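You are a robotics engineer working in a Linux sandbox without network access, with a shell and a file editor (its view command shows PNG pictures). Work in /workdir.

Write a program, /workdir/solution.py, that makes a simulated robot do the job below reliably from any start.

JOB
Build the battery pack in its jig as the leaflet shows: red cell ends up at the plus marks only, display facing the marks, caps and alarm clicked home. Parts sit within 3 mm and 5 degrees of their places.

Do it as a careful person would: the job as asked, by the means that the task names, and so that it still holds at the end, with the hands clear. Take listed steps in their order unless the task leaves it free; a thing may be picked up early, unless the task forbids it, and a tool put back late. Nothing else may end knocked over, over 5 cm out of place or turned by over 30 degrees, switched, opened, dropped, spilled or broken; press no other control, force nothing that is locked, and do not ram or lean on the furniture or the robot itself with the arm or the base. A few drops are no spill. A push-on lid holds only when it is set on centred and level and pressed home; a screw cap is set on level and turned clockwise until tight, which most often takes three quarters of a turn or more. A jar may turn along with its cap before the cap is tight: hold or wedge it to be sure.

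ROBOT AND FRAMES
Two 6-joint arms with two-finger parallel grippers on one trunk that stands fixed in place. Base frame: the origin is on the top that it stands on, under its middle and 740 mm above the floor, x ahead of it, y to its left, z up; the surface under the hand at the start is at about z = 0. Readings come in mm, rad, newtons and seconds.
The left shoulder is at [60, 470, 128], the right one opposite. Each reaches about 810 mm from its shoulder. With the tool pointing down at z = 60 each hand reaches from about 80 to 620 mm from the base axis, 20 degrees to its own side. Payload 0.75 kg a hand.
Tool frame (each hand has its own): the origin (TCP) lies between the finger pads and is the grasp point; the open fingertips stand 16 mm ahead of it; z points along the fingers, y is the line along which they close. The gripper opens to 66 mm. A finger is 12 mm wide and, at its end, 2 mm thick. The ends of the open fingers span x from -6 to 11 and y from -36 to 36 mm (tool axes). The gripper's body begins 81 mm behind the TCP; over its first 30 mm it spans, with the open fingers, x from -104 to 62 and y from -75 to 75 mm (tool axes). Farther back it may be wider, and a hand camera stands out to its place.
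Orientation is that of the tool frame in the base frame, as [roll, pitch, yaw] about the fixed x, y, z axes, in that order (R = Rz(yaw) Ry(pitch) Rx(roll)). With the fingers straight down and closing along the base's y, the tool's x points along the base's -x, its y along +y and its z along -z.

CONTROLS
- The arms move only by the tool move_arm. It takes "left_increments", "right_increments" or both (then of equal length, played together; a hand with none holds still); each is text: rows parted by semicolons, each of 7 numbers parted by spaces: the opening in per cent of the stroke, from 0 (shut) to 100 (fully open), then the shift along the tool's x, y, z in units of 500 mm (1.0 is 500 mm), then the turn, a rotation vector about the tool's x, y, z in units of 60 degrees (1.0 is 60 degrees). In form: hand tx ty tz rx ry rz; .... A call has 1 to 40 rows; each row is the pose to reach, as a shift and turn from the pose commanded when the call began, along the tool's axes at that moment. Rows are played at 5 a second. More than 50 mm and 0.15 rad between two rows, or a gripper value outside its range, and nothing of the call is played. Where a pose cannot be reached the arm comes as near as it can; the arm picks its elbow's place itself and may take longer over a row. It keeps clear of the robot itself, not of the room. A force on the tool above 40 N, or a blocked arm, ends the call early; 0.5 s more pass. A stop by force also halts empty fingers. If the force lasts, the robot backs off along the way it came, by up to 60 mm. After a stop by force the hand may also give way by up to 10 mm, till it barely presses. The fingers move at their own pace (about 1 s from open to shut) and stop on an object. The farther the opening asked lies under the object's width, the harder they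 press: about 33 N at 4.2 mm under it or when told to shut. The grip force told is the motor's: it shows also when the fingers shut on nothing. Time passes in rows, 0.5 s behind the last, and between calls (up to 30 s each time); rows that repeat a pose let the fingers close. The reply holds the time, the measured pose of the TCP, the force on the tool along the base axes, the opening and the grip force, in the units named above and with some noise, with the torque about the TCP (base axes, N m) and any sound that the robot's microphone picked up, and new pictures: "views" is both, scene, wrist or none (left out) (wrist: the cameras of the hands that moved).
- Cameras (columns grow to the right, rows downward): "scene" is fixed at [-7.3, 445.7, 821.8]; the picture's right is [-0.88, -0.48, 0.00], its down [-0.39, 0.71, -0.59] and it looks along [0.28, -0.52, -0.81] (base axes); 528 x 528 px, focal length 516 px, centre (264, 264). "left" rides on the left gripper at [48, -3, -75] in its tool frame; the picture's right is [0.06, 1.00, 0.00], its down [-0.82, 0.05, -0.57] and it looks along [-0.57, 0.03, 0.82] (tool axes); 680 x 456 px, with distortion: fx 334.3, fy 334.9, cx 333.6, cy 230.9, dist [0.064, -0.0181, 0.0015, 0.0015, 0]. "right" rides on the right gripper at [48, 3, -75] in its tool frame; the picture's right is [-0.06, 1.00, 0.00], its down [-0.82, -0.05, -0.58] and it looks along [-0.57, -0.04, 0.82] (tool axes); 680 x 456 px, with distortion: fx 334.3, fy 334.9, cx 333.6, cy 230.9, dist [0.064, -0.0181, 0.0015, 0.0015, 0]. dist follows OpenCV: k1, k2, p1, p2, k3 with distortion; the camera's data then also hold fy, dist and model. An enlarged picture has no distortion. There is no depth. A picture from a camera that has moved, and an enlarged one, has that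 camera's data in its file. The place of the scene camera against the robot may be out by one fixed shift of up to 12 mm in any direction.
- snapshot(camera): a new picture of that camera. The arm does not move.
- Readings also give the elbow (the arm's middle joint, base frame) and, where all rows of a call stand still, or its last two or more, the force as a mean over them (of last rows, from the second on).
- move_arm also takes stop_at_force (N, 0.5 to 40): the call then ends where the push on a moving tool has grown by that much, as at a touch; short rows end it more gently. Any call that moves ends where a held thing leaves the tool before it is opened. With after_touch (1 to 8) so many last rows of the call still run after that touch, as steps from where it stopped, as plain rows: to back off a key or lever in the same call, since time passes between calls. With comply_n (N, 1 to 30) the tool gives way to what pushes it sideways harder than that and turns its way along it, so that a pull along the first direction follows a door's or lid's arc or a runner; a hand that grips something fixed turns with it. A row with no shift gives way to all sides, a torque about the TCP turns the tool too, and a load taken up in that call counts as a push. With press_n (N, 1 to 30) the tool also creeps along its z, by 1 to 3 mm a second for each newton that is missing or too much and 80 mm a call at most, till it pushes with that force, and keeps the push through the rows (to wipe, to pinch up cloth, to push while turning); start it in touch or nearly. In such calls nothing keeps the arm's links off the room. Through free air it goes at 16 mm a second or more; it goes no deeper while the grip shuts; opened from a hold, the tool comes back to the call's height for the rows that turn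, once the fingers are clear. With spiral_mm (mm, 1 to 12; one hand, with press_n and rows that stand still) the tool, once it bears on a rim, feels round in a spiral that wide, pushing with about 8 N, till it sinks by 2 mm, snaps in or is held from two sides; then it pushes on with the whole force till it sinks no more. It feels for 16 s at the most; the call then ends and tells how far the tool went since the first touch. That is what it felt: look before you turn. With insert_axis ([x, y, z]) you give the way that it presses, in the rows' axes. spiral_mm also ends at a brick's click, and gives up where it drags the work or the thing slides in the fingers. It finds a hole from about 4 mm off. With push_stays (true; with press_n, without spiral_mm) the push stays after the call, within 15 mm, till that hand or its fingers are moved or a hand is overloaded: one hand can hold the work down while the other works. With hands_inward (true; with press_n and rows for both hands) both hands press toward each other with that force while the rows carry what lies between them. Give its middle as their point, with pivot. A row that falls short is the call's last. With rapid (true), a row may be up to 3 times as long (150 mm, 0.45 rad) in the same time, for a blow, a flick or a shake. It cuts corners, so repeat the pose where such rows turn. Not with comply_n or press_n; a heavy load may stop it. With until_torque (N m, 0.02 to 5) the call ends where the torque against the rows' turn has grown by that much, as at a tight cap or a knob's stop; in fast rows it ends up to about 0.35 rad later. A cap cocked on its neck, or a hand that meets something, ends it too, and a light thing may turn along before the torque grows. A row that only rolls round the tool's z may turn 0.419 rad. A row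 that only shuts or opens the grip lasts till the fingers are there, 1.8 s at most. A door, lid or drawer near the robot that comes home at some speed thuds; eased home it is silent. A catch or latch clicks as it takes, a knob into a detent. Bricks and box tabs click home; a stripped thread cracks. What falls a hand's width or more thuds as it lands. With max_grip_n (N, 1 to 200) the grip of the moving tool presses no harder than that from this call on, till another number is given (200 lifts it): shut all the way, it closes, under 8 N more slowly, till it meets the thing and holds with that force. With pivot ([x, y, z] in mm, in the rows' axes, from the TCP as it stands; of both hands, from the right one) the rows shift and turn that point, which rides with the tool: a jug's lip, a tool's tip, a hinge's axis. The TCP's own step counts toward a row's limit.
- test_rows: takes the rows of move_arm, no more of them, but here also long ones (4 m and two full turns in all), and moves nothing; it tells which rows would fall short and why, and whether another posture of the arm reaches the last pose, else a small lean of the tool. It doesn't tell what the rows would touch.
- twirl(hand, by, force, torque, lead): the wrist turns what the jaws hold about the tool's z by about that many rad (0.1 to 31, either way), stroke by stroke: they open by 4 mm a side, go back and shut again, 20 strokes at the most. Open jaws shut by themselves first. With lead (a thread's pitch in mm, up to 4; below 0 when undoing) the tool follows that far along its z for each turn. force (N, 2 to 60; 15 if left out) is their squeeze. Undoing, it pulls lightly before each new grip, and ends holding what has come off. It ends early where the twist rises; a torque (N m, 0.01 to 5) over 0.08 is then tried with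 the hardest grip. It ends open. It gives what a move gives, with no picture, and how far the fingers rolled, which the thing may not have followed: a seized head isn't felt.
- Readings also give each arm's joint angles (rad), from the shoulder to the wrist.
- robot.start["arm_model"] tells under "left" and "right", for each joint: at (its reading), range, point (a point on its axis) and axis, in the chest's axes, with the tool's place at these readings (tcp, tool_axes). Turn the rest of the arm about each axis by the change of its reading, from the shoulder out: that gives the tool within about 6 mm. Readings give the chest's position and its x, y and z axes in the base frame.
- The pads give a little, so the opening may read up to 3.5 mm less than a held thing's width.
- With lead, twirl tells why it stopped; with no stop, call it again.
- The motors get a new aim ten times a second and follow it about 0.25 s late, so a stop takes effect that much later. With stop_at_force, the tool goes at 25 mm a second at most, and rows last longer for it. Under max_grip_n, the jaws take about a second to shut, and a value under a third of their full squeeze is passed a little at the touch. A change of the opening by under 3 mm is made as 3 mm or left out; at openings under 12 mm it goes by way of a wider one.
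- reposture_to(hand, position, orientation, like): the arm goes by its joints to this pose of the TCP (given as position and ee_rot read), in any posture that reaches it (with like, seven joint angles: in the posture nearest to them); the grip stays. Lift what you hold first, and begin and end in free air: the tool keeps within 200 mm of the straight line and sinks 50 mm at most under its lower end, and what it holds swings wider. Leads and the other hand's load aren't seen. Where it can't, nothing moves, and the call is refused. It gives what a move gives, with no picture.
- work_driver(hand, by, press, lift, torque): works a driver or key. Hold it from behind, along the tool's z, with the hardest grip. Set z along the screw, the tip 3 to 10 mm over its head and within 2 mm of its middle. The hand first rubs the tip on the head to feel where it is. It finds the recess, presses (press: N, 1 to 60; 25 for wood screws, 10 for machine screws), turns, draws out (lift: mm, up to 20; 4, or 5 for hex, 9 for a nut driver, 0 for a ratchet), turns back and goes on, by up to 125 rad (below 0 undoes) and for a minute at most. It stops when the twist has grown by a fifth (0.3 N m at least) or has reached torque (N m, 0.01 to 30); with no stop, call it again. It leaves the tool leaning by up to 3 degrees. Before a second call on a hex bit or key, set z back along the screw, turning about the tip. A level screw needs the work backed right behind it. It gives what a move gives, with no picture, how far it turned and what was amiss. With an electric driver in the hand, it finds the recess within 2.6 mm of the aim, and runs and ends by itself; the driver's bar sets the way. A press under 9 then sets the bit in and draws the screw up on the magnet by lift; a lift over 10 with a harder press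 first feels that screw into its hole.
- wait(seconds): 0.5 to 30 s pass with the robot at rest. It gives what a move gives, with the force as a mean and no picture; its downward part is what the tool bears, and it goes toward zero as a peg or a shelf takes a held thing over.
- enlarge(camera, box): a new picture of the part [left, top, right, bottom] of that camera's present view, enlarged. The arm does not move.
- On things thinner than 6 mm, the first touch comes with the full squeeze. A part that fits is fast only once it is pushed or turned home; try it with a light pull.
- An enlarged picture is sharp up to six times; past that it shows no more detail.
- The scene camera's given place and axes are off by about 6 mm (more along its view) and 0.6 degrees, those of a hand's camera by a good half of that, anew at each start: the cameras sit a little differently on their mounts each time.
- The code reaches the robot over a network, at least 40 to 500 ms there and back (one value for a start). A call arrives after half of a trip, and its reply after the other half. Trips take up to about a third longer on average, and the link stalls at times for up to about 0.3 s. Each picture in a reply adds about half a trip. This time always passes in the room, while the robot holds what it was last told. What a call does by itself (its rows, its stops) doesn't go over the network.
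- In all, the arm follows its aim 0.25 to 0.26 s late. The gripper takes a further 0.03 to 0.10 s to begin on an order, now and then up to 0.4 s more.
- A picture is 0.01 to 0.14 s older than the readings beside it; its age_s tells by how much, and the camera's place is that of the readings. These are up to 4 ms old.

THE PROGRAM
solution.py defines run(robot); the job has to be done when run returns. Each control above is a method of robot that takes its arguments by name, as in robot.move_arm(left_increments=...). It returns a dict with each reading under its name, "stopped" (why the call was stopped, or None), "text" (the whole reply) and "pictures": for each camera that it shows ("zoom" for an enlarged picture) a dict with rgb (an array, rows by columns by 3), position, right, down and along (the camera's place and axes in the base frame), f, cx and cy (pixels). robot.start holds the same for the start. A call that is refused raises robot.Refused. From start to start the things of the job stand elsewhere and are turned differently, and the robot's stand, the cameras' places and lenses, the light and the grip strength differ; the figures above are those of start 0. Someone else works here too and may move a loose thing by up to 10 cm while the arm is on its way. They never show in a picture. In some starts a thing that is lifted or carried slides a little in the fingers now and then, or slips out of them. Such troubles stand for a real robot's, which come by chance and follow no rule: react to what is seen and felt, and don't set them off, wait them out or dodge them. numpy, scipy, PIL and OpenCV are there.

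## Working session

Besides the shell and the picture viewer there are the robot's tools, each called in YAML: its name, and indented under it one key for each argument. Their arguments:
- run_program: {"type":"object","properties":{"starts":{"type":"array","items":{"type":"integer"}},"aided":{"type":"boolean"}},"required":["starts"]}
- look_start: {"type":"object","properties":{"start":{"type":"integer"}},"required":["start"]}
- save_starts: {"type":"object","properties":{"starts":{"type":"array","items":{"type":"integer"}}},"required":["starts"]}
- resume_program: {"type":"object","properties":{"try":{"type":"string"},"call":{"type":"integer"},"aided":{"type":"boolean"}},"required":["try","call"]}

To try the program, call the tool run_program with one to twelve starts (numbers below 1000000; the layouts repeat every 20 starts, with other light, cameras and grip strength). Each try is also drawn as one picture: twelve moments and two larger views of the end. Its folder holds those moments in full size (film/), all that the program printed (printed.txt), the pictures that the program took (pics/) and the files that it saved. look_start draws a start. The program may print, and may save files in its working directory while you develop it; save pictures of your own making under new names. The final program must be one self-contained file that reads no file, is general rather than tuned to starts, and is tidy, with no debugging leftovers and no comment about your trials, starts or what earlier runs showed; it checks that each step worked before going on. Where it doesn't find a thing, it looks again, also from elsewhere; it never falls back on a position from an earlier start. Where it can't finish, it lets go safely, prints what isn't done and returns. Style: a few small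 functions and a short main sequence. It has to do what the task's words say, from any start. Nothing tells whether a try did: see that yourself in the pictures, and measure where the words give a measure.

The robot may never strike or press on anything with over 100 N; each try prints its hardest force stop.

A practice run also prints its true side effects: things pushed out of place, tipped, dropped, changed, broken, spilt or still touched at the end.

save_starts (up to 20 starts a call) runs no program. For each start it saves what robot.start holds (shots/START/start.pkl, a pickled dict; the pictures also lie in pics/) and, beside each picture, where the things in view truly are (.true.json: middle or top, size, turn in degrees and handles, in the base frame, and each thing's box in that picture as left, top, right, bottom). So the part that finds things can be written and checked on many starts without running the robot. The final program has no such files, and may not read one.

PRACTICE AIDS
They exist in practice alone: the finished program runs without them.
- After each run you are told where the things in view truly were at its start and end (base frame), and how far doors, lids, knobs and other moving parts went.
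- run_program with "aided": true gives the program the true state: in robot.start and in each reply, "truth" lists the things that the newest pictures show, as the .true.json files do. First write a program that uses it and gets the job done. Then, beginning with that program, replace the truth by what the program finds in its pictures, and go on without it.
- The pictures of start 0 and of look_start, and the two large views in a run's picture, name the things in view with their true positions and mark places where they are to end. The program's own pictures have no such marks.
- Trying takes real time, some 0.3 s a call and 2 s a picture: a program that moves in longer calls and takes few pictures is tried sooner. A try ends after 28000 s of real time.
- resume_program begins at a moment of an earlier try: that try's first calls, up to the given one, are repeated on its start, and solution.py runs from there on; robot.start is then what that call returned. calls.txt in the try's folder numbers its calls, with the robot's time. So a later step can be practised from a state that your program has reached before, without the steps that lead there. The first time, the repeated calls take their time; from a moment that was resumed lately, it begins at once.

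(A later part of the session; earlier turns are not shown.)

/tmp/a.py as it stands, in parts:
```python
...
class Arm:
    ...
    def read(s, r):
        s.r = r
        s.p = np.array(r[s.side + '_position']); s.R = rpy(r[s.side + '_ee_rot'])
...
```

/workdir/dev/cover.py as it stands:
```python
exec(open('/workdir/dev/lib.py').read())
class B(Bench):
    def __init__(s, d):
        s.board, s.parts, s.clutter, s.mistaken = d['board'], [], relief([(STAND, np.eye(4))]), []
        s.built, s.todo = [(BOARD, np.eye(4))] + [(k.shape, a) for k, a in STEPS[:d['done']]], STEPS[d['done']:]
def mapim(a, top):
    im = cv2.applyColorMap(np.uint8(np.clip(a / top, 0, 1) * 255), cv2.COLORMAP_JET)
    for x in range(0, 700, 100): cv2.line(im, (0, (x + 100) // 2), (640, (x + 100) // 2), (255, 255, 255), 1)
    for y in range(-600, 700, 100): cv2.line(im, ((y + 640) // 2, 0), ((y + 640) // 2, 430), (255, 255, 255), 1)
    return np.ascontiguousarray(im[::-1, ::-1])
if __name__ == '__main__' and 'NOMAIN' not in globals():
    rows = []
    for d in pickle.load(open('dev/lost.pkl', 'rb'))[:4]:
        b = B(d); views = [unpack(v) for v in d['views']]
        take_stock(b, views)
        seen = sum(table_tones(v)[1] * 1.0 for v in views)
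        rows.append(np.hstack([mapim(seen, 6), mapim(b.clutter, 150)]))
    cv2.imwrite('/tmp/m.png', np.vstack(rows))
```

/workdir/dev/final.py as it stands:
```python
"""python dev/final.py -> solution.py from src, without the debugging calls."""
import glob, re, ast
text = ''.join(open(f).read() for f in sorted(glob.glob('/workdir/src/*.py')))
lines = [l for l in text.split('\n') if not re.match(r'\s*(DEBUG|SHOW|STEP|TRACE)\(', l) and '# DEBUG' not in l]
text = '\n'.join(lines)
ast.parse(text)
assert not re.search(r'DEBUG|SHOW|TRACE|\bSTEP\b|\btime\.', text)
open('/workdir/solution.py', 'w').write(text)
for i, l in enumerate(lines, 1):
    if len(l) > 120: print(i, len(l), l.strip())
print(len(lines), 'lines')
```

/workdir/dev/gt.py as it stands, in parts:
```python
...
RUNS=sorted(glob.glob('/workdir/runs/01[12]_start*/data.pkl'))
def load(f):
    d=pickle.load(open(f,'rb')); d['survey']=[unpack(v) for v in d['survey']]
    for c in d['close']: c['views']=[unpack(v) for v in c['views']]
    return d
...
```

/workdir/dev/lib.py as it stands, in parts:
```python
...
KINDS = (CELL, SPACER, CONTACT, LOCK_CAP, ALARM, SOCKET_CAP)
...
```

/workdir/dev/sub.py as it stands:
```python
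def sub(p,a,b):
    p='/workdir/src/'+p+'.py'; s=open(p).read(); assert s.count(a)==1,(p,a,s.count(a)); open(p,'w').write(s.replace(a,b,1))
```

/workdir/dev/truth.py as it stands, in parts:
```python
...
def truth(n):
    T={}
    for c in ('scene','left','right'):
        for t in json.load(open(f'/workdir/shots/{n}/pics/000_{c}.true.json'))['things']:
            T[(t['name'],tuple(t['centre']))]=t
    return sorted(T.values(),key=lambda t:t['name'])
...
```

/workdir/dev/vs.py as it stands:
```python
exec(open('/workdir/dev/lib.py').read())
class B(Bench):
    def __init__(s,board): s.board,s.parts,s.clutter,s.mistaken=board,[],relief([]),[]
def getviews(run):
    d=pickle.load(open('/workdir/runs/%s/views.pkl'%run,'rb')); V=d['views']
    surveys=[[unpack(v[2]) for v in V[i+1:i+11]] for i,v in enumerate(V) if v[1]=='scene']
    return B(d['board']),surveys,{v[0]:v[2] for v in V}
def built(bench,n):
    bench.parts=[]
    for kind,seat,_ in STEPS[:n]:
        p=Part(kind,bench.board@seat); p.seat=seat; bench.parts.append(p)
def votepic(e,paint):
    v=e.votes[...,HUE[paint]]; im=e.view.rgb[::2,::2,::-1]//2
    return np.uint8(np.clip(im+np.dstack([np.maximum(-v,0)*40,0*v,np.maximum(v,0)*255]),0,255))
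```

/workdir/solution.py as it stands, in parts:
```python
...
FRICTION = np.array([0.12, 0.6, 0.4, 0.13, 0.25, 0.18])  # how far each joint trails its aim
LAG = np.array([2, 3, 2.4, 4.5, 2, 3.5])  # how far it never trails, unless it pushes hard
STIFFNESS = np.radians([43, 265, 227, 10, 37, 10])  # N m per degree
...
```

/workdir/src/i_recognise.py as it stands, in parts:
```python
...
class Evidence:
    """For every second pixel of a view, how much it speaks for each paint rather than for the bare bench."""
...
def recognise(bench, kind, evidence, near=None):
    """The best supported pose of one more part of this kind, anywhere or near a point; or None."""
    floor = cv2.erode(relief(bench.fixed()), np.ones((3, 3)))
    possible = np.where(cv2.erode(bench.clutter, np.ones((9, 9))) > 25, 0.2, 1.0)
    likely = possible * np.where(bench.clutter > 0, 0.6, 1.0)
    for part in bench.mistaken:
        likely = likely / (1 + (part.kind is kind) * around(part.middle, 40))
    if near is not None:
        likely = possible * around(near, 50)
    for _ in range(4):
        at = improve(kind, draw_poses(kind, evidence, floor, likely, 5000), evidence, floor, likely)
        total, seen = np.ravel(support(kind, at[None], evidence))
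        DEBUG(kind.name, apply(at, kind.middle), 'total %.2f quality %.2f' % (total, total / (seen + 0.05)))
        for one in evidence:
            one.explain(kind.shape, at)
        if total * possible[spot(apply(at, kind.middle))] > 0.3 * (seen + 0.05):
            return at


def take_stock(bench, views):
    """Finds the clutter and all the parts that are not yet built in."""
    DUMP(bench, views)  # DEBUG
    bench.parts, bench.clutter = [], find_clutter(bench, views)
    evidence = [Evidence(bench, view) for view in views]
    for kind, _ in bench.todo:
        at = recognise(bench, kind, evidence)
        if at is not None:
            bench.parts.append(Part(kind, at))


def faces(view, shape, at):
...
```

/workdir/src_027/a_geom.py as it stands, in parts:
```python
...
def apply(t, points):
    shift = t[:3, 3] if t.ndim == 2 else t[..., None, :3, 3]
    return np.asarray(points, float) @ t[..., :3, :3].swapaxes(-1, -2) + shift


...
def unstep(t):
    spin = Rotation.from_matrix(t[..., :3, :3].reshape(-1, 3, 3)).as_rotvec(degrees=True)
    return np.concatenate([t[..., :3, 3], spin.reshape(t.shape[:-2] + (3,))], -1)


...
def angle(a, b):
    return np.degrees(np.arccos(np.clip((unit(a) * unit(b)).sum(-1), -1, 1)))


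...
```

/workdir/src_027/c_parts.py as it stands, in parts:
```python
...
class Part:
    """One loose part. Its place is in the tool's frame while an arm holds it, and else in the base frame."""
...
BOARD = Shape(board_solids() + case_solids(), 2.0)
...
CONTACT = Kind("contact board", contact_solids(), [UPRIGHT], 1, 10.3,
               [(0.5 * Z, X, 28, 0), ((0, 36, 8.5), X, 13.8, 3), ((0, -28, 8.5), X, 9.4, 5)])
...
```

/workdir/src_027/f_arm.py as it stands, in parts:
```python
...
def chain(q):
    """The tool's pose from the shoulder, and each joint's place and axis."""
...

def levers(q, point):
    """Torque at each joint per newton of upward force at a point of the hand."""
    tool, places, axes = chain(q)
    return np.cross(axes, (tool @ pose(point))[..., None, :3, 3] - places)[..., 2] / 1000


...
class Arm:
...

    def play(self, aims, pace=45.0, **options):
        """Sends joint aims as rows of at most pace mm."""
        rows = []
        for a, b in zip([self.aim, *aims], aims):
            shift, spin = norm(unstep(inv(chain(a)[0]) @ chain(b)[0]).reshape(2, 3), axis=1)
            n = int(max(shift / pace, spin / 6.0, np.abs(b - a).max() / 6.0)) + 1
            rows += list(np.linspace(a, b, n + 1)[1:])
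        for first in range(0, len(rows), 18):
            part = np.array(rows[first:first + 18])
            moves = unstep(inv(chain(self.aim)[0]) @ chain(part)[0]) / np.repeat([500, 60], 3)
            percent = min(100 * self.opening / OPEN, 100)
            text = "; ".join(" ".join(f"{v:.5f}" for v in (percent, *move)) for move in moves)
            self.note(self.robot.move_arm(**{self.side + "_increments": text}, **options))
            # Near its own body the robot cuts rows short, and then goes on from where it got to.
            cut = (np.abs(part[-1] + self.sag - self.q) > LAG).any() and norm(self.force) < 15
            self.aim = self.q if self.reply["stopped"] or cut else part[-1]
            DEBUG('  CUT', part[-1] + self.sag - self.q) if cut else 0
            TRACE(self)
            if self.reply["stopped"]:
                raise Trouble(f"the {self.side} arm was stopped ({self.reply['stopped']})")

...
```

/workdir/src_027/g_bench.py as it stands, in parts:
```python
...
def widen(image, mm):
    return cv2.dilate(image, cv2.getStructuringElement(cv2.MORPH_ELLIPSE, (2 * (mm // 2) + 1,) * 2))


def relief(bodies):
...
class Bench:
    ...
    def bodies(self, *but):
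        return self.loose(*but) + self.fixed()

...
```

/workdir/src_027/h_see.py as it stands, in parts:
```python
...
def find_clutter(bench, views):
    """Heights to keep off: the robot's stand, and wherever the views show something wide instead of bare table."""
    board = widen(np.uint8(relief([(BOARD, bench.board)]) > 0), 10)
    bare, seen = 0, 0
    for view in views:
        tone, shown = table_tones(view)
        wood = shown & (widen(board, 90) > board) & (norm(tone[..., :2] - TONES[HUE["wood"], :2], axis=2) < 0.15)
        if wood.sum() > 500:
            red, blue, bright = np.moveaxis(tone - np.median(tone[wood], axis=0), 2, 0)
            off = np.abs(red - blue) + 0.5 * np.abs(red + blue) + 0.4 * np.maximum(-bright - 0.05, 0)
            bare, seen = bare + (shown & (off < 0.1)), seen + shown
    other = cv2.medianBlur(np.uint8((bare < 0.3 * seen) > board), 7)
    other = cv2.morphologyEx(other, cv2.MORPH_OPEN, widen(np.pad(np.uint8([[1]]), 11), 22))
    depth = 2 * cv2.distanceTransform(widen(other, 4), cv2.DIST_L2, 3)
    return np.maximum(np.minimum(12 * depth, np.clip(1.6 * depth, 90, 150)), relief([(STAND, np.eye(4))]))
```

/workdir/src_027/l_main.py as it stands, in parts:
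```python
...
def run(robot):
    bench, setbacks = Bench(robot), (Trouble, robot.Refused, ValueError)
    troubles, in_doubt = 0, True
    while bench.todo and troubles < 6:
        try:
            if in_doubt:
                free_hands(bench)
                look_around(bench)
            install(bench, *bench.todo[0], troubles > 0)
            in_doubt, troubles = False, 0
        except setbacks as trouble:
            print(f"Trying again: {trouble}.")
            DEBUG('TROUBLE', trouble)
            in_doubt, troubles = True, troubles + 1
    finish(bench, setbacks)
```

View /tmp/m.png

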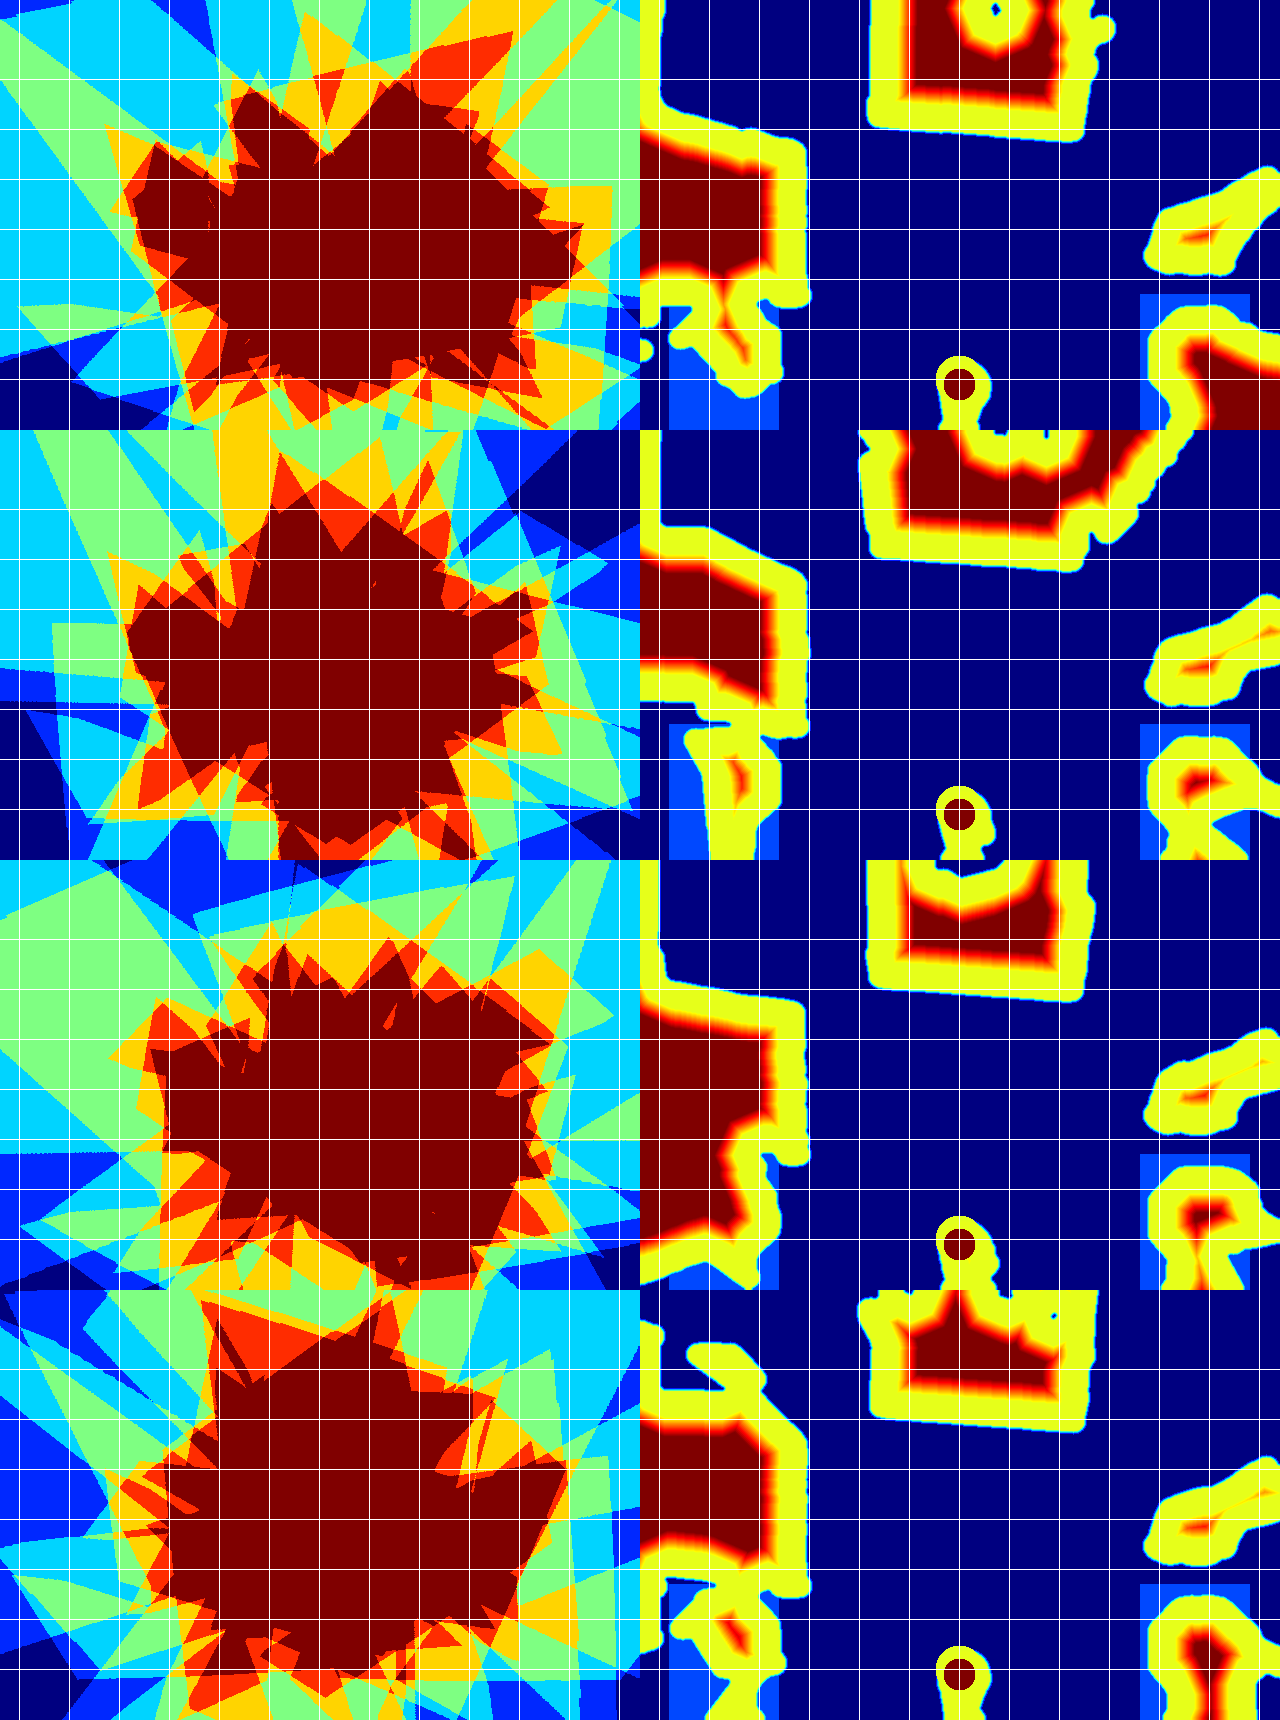

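```bash
cd /workdir && python - <<'E'
exec(open('dev/sub.py').read())
sub('i_recognise', "np.ones((9, 9))) > 25, 0.2, 1.0)", "np.ones((19, 19))) > 25, 0.2, 1.0)")
sub('i_recognise', '''            bench.parts.append(Part(kind, at))
''', '''            bench.parts.append(Part(kind, at))
    bench.clutter = find_clutter(bench, views)
''')
sub('h_see', '''    """Heights to keep off: the robot's stand, and wherever the views show something wide instead of bare table."""
    board = widen(np.uint8(relief([(BOARD, bench.board)]) > 0), 10)
''', '''    """Heights to keep off: the robot's stand, and wherever the views show something wide that is not known."""
    known = widen(np.uint8(relief(bench.bodies()) > 0), 10)
''')
sub('h_see', "(widen(board, 90) > board)", "(widen(known, 90) > known)")
sub('h_see', "(bare < 0.3 * seen) > board)", "(bare < 0.3 * seen) > known)")
sub('f_arm', '''    def play(self, aims, pace=45.0, **options):
        """Sends joint aims as rows of at most pace mm."""
        rows = []
        for a, b in zip([self.aim, *aims], aims):
            shift, spin = norm(unstep(inv(chain(a)[0]) @ chain(b)[0]).reshape(2, 3), axis=1)
            n = int(max(shift / pace, spin / 6.0, np.abs(b - a).max() / 6.0)) + 1
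            rows += list(np.linspace(a, b, n + 1)[1:])
        for first in range(0, len(rows), 18):
            part = np.array(rows[first:first + 18])
''', '''    def play(self, aims, pace=45.0, **options):
        """Sends joint aims as rows of at most pace mm."""
        rows = [row for a, b in zip([self.aim, *aims], aims) for row in strides(a, b, pace)]
        for first in range(0, len(rows), 18):
            part = np.array([*strides(self.aim, rows[first], pace), *rows[first + 1:first + 18]])
''')
sub('f_arm', '''def levers(q, point):''', '''def strides(a, b, pace):
    """The joint angles after each step of at most pace mm from one posture to another."""
    shift, spin = norm(unstep(inv(chain(a)[0]) @ chain(b)[0]).reshape(2, 3), axis=1)
    return np.linspace(a, b, int(max(shift / pace, spin / 6.0, np.abs(b - a).max() / 6.0)) + 2)[1:]


def levers(q, point):''')
sub('l_main', "troubles < 6", "troubles < 8")
E
grep -n "bench.parts, bench.clutter = \[\]" -B3 -A12 src/i_recognise.py; cat dev/gt.py | head -50; ls dev
```

```text
115-def take_stock(bench, views):
116-    """Finds the clutter and all the parts that are not yet built in."""
117-    DUMP(bench, views)  # DEBUG
118:    bench.parts, bench.clutter = [], find_clutter(bench, views)
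119-    evidence = [Evidence(bench, view) for view in views]
120-    for kind, _ in bench.todo:
121-        at = recognise(bench, kind, evidence)
122-        if at is not None:
123-            bench.parts.append(Part(kind, at))
124-    bench.clutter = find_clutter(bench, views)
125-
126-
127-def faces(view, shape, at):
128-    """For every third pixel of a view: its brightness, and whether it shows this body's outside or its hole."""
129-    pixels = np.dstack(np.meshgrid(*map(np.arange, view.open.shape[::-1])))[::3, ::3]
130-    far, paint = shape.cast(apply(inv(at), view.eye), view.rays(pixels.reshape(-1, 2)) @ at[:3, :3])
# ground-truth-seeded poses for the offline data
exec(open('/workdir/dev/lib.py').read())
KN={'battery cell':CELL,'cell spacer':SPACER,'contact board':CONTACT,'lock cap':LOCK_CAP,'socket cap':SOCKET_CAP,'voltage alarm':ALARM}
RUNS=sorted(glob.glob('/workdir/runs/01[12]_start*/data.pkl'))
def load(f):
    d=pickle.load(open(f,'rb')); d['survey']=[unpack(v) for v in d['survey']]
    for c in d['close']: c['views']=[unpack(v) for v in c['views']]
    return d
if __name__=='__main__':
  out={}
  for f in RUNS:
    d=load(f); res=[]
    for t in d['truth']:
        if t['name'] not in KN: continue
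        k=KN[t['name']]; p=apply(d['W'],t['centre'])
        vs=[c['views'] for c in d['close'] if c['t']['centre']==t['centre']]
        vs=vs[0] if vs else d['survey']
        best=[]
        tl=t['tilt']
        lies=[0] if tl<45 else [180] if tl>135 else [90,-90]
        for lie in lies:
            for yaw in ((0,) if k.twins.shape[0]>2 and abs(lie)!=90 else (0,90,180,270)):
                at=pose(p)@turn(Z,t['yaw']+yaw)@turn(Y,lie)@pose(-k.middle)
                fr=pose(p)
                s=max(tl,1) if tl<45 else 3
                for sig in ([2,2,2,s,s,2],[1,1,1,2,2,2]):
                    at,sh,_=fit(k.shape,at,vs,sig,[(BOARD,d['board'])],fr)
                best.append((sh,at))
        sh,at=max(best,key=lambda b:b[0])
        res.append((k.name,at,sh,t))
        print(f[14:25],k.name,'%.2f'%sh,apply(at,k.middle)-p,'tilt %.0f/%d'%(angle(at[:3,2],Z),tl)) if sh<0.5 or norm(apply(at,k.middle)-p)>4 else None
    out[f]=res
  pickle.dump(out,open('/workdir/dev/gt.pkl','wb'))
D.pkl
armdata.pkl
armdata.py
armfit.py
base0.py
bias.py
build.py
cols.pkl
cols.py
cover.py
dbg.py
desync.py
dims.py
ev.sh
final.py
final_027.py
gt.pkl
gt.py
hov.pkl
hov.py
hov2.py
inject.py
kin0.py
lib.py
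lint.py
lost.pkl
lost.py
m.py
marks.py
masks.pkl
mc.py
measure.py
mont.py
pl.py
pm.py
poles.py
rec.py
rec2.py
rec3.py
rec4.py
replay.py
rough.py
seq.py
shares.py
shw.py
solution_013.py
stock.py
sub.py
truth.py
vs.py
ways.pkl
ways.py
waysview.py
waytest.py
x1.py
x2.py
x3.py
```

```bash
cd /workdir && python - <<'E'
exec(open('dev/sub.py').read())
sub('i_recognise', '''    bench.parts, bench.clutter = [], find_clutter(bench, views)
''', '''    bench.parts = []
    bench.clutter = find_clutter(bench, views)
''')
sub('i_recognise', '''"""Finds the clutter and all the parts that are not yet built in."""''', '''"""Finds the clutter and the parts that are not yet built in, and then the clutter without those parts."""''')
E
python dev/cover.py | grep cell; cat dev/stock.py
```

```text
cell [160.49 318.86  12.3 ] total 0.20 quality 0.68
cell [161.29 318.08  11.08] total 0.24 quality 0.62
cell [160.57 318.52  10.52] total 0.18 quality 0.67
cell [159.74 318.74  13.6 ] total 0.25 quality 0.69
"""take_stock on stored surveys, against the truth."""
__name__='x'
exec(open('/workdir/dev/gt.py').read()); exec(open('/workdir/dev/vs.py').read())
G=pickle.load(open('dev/gt.pkl','rb')); log=[]
def DEBUG(*a): log.append(a)
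def job(i):
    log.clear(); t0=time.time()
    if i<11:
        f=RUNS[i]; d=load(f); b=B(d['board']); views=d['survey']; T=[(g[0],g[1]) for g in G[f]]
    else:
        b,S,V=getviews('016_start109'); built(b,10); views=S[i-10]
        T=[('alarm',pose((132.8,-188.5,0))@turn(Z,180)),('socket cap',pose((42,-280,-1.4)))]
    take_stock(b,views); out='%2d %.0fs '%(i,time.time()-t0); KK={k.name:k for k in KINDS}
    for name,at in T:
        k=KK[name]; m=apply(at,k.middle); c=[p for p in b.parts if p.kind is k and p.seat is None]
        if not c: out+=' MISSING(%s)'%name; continue
        p=min(c,key=lambda p:norm(p.middle-m)); e=norm(p.middle-m); a=angle(p.at[:3,2],at[:3,2]) if not k.clicks else 0
        if k is CONTACT: a=max(a,angle(p.at[:3,1],at[:3,1]))
        if e>5 or a>10: out+=' %s@%s e%.0f a%.0f;'%(name,np.rint(m).astype(int),e,a)
    low=sorted((float(l[2].split()[3]),float(l[2].split()[1]),l[0]) for l in log if len(l)==3)[:3]
    return out+'  low '+str(low)
import multiprocessing as mp, __main__
job.__module__='__main__'; __main__.job=job
with mp.get_context('fork').Pool(2) as P:
    for r in P.imap(job,[int(a) for a in sys.argv[1:]] or range(14)): print(r,flush=True)
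```

View /tmp/m.png

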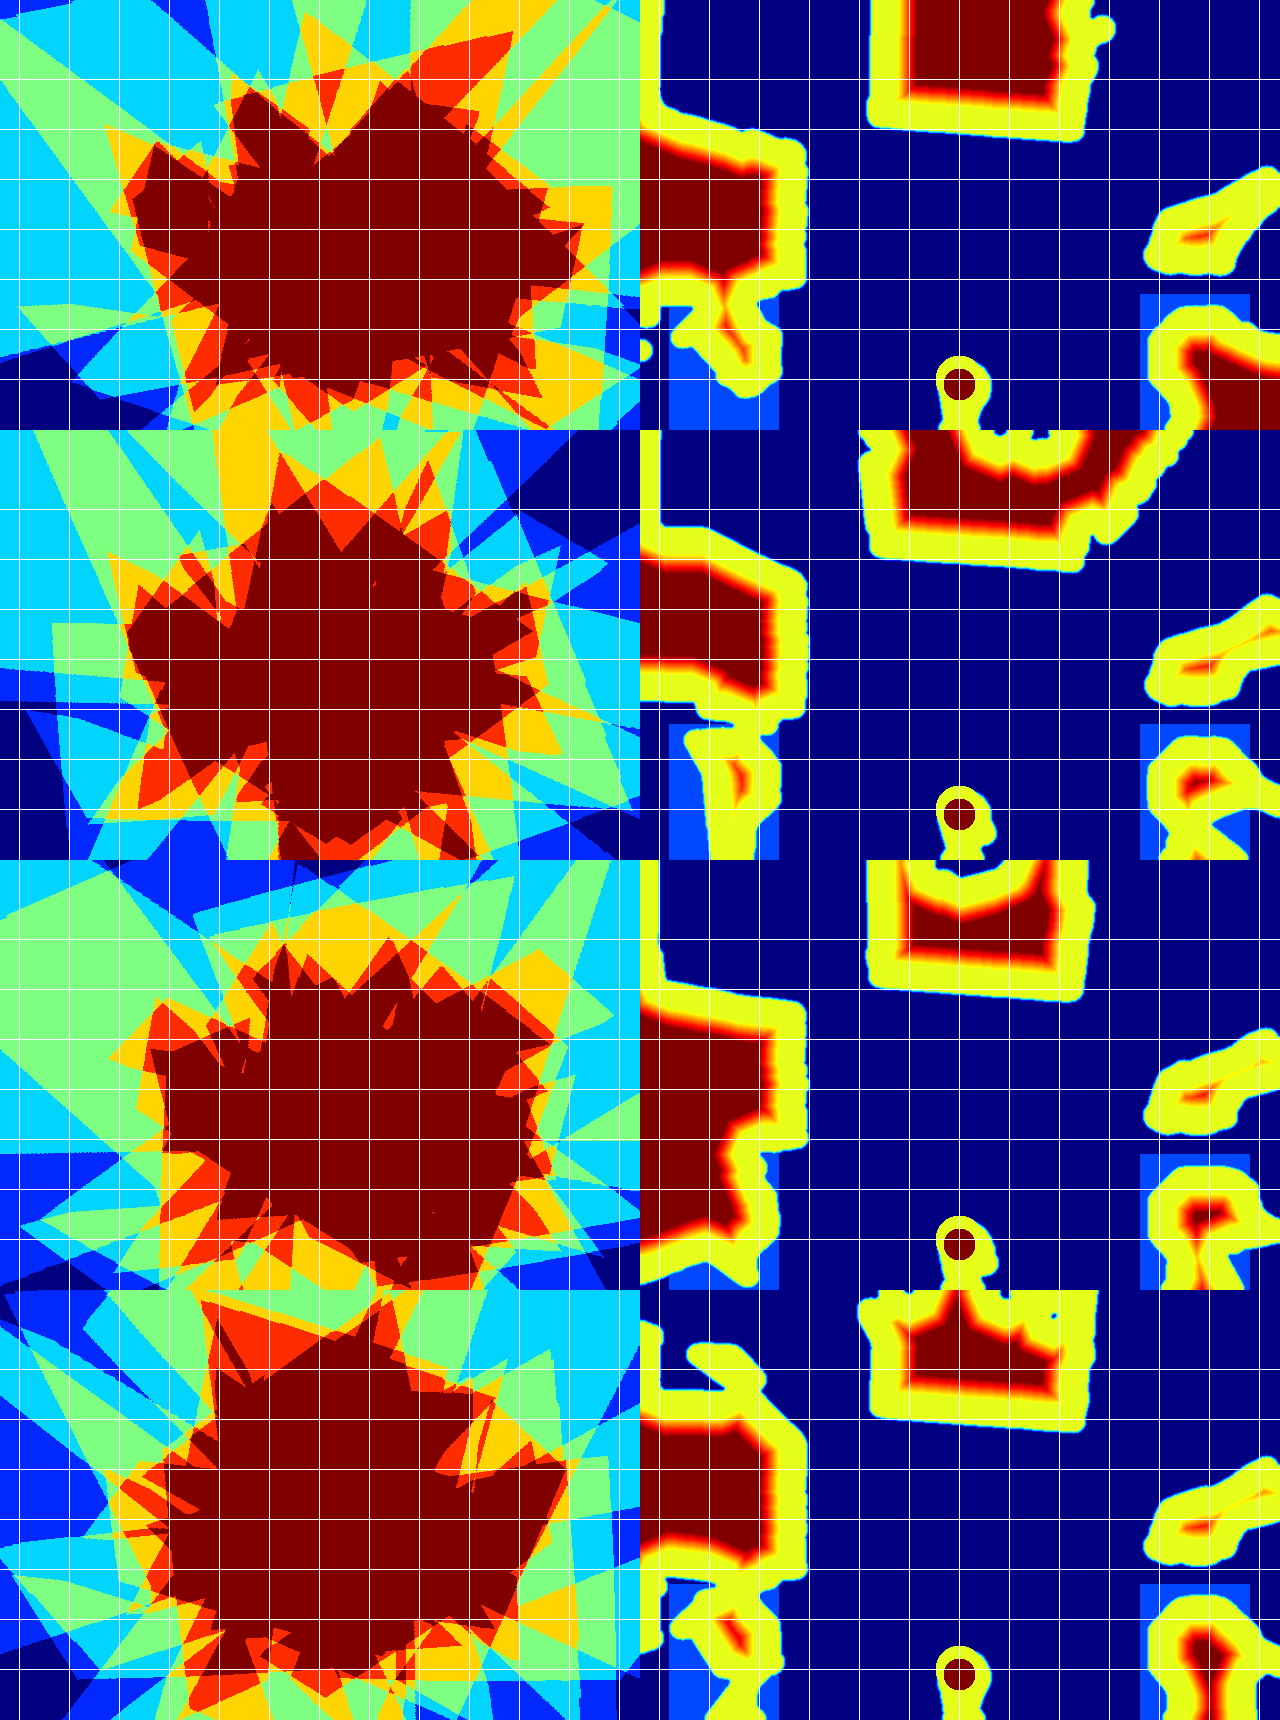

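```bash
cd /workdir && cat > dev/stock2.py <<'E'
"""take_stock on stored surveys, against the truth."""
__name__='x'
exec(open('/workdir/dev/gt.py').read()); NOMAIN=1; exec(open('/workdir/dev/cover.py').read().split('\n',1)[1])
G=pickle.load(open('dev/gt.pkl','rb')); log=[]
def DEBUG(*a): log.append(a)
def job(i):
    log.clear(); t0=time.time()
    f=RUNS[i]; d=load(f); b=B(dict(board=d['board'],done=0)); views=d['survey']; T=[(g[0],g[1]) for g in G[f]]
    take_stock(b,views); out='%2d %.0fs %d parts'%(i,time.time()-t0,len(b.parts)); KK={k.name:k for k in KINDS}
    for name,at in T:
        k=KK[name]; m=apply(at,k.middle); c=[p for p in b.parts if p.kind is k]
        if not c: out+=' MISSING(%s)'%name; continue
        p=min(c,key=lambda p:norm(p.middle-m)); e=norm(p.middle-m); a=angle(p.at[:3,2],at[:3,2]) if not k.clicks else 0
        if k is CONTACT: a=max(a,angle(p.at[:3,1],at[:3,1]))
        if e>5 or a>10: out+=' %s@%s e%.0f a%.0f;'%(name,np.rint(m).astype(int),e,a)
    low=sorted((float(l[2].split()[3]),float(l[2].split()[1]),l[0]) for l in log if len(l)==3)[:2]
    # what is found when one more of each kind is sought than there is
    ev=[Evidence(b,v) for v in views]
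    extra=[(k.name,recognise(b,k,ev)) for k in KINDS]
    return out+'  low '+str(low)+'  ghosts '+str([(n,np.rint(a[:2,3]).astype(int).tolist()) for n,a in extra if a is not None])
import multiprocessing as mp, __main__
job.__module__='__main__'; __main__.job=job
with mp.get_context('fork').Pool(2) as P:
    for r in P.imap(job,[int(a) for a in sys.argv[1:]] or range(len(RUNS))): print(r,flush=True)
E
timeout 560 python dev/stock2.py
```

```text
 0 15s 12 parts  low [(0.74, 0.56, 'cell'), (0.78, 0.92, 'contact board')]  ghosts [('lock cap', [303, -375]), ('alarm', [221, 197])]
 1 15s 12 parts cell@[318 289  11] e5 a7; alarm@[ 297 -211   25] e5 a0;  low [(0.66, 0.99, 'contact board'), (0.75, 0.3, 'cell')]  ghosts [('lock cap', [280, -366]), ('alarm', [226, 209])]
 2 15s 12 parts  low [(0.6, 0.44, 'lock cap'), (0.62, 1.27, 'contact board')]  ghosts [('lock cap', [274, -355]), ('alarm', [214, 204])]
 3 15s 12 parts  low [(0.67, 0.8, 'contact board'), (0.75, 0.28, 'cell')]  ghosts [('lock cap', [275, -364]), ('alarm', [495, 74])]
 4 16s 12 parts  low [(0.67, 0.87, 'contact board'), (0.73, 0.23, 'cell')]  ghosts [('lock cap', [281, -380]), ('alarm', [228, 190])]
 5 16s 12 parts spacer@[ 339 -230   24] e4 a17;  low [(0.56, 0.82, 'contact board'), (0.79, 0.48, 'cell')]  ghosts [('lock cap', [242, -395]), ('alarm', [207, 195])]
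 6 16s 12 parts  low [(0.68, 0.5, 'contact board'), (0.7, 0.3, 'cell')]  ghosts [('lock cap', [255, -409]), ('alarm', [201, 156])]
 7 16s 12 parts  low [(0.55, 0.77, 'contact board'), (0.77, 0.5, 'cell')]  ghosts [('lock cap', [271, -366]), ('alarm', [212, 188])]
 8 16s 12 parts contact board@[ 408 -123   30] e7 a3;  low [(0.67, 0.76, 'contact board'), (0.68, 0.18, 'cell')]  ghosts [('lock cap', [252, -350]), ('alarm', [196, 210])]
 9 15s 12 parts spacer@[191 -38  15] e6 a5; socket cap@[ 200 -260    9] e6 a0;  low [(0.63, 0.25, 'cell'), (0.63, 0.41, 'alarm')]  ghosts [('lock cap', [269, -373]), ('alarm', [221, 191])]
10 15s 12 parts  low [(0.65, 0.93, 'contact board'), (0.77, 0.77, 'cell')]  ghosts [('cell', [358, 111]), ('lock cap', [259, -364]), ('alarm', [200, 205])]
```

```bash
cd /workdir && python - <<'E'
exec(open('dev/sub.py').read())
sub('f_arm', "# how far it never trails, unless it pushes hard", "# the most it trails, unless it pushes hard")
E
python dev/final.py && python dev/lint.py && rm -rf src_029 && cp -r src src_029 && cp solution.py dev/final_029.py && diff dev/final_027.py solution.py; md5sum solution.py
```

```text
1532 lines
undefined set()
long fit 30
long plumb 31
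571c571
< LAG = np.array([2, 3, 2.4, 4.5, 2, 3.5])  # how far it never trails, unless it pushes hard
---
> LAG = np.array([2, 3, 2.4, 4.5, 2, 3.5])  # the most it trails, unless it pushes hard
601a602,607
> def strides(a, b, pace):
>     """The joint angles after each step of at most pace mm from one posture to another."""
>     shift, spin = norm(unstep(inv(chain(a)[0]) @ chain(b)[0]).reshape(2, 3), axis=1)
>     return np.linspace(a, b, int(max(shift / pace, spin / 6.0, np.abs(b - a).max() / 6.0)) + 2)[1:]
> 
> 
682,686c688
<         rows = []
<         for a, b in zip([self.aim, *aims], aims):
<             shift, spin = norm(unstep(inv(chain(a)[0]) @ chain(b)[0]).reshape(2, 3), axis=1)
<             n = int(max(shift / pace, spin / 6.0, np.abs(b - a).max() / 6.0)) + 1
<             rows += list(np.linspace(a, b, n + 1)[1:])
---
>         rows = [row for a, b in zip([self.aim, *aims], aims) for row in strides(a, b, pace)]
688c690
<             part = np.array(rows[first:first + 18])
---
>             part = np.array([*strides(self.aim, rows[first], pace), *rows[first + 1:first + 18]])
975,976c977,978
<     """Heights to keep off: the robot's stand, and wherever the views show something wide instead of bare table."""
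<     board = widen(np.uint8(relief([(BOARD, bench.board)]) > 0), 10)
---
>     """Heights to keep off: the robot's stand, and wherever the views show something wide that is not known."""
>     known = widen(np.uint8(relief(bench.bodies()) > 0), 10)
980c982
<         wood = shown & (widen(board, 90) > board) & (norm(tone[..., :2] - TONES[HUE["wood"], :2], axis=2) < 0.15)
---
>         wood = shown & (widen(known, 90) > known) & (norm(tone[..., :2] - TONES[HUE["wood"], :2], axis=2) < 0.15)
985c987
<     other = cv2.medianBlur(np.uint8((bare < 0.3 * seen) > board), 7)
---
>     other = cv2.medianBlur(np.uint8((bare < 0.3 * seen) > known), 7)
1087c1089
<     possible = np.where(cv2.erode(bench.clutter, np.ones((9, 9))) > 25, 0.2, 1.0)
---
>     possible = np.where(cv2.erode(bench.clutter, np.ones((19, 19))) > 25, 0.2, 1.0)
1103,1104c1105,1107
<     """Finds the clutter and all the parts that are not yet built in."""
<     bench.parts, bench.clutter = [], find_clutter(bench, views)
---
>     """Finds the clutter and the parts that are not yet built in, and then the clutter without those parts."""
>     bench.parts = []
>     bench.clutter = find_clutter(bench, views)
1109a1113
>     bench.clutter = find_clutter(bench, views)
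1517c1521
<     while bench.todo and troubles < 6:
---
>     while bench.todo and troubles < 8:
3d9ceae8c0e0607e56e9095a2c6f85c1  solution.py
```

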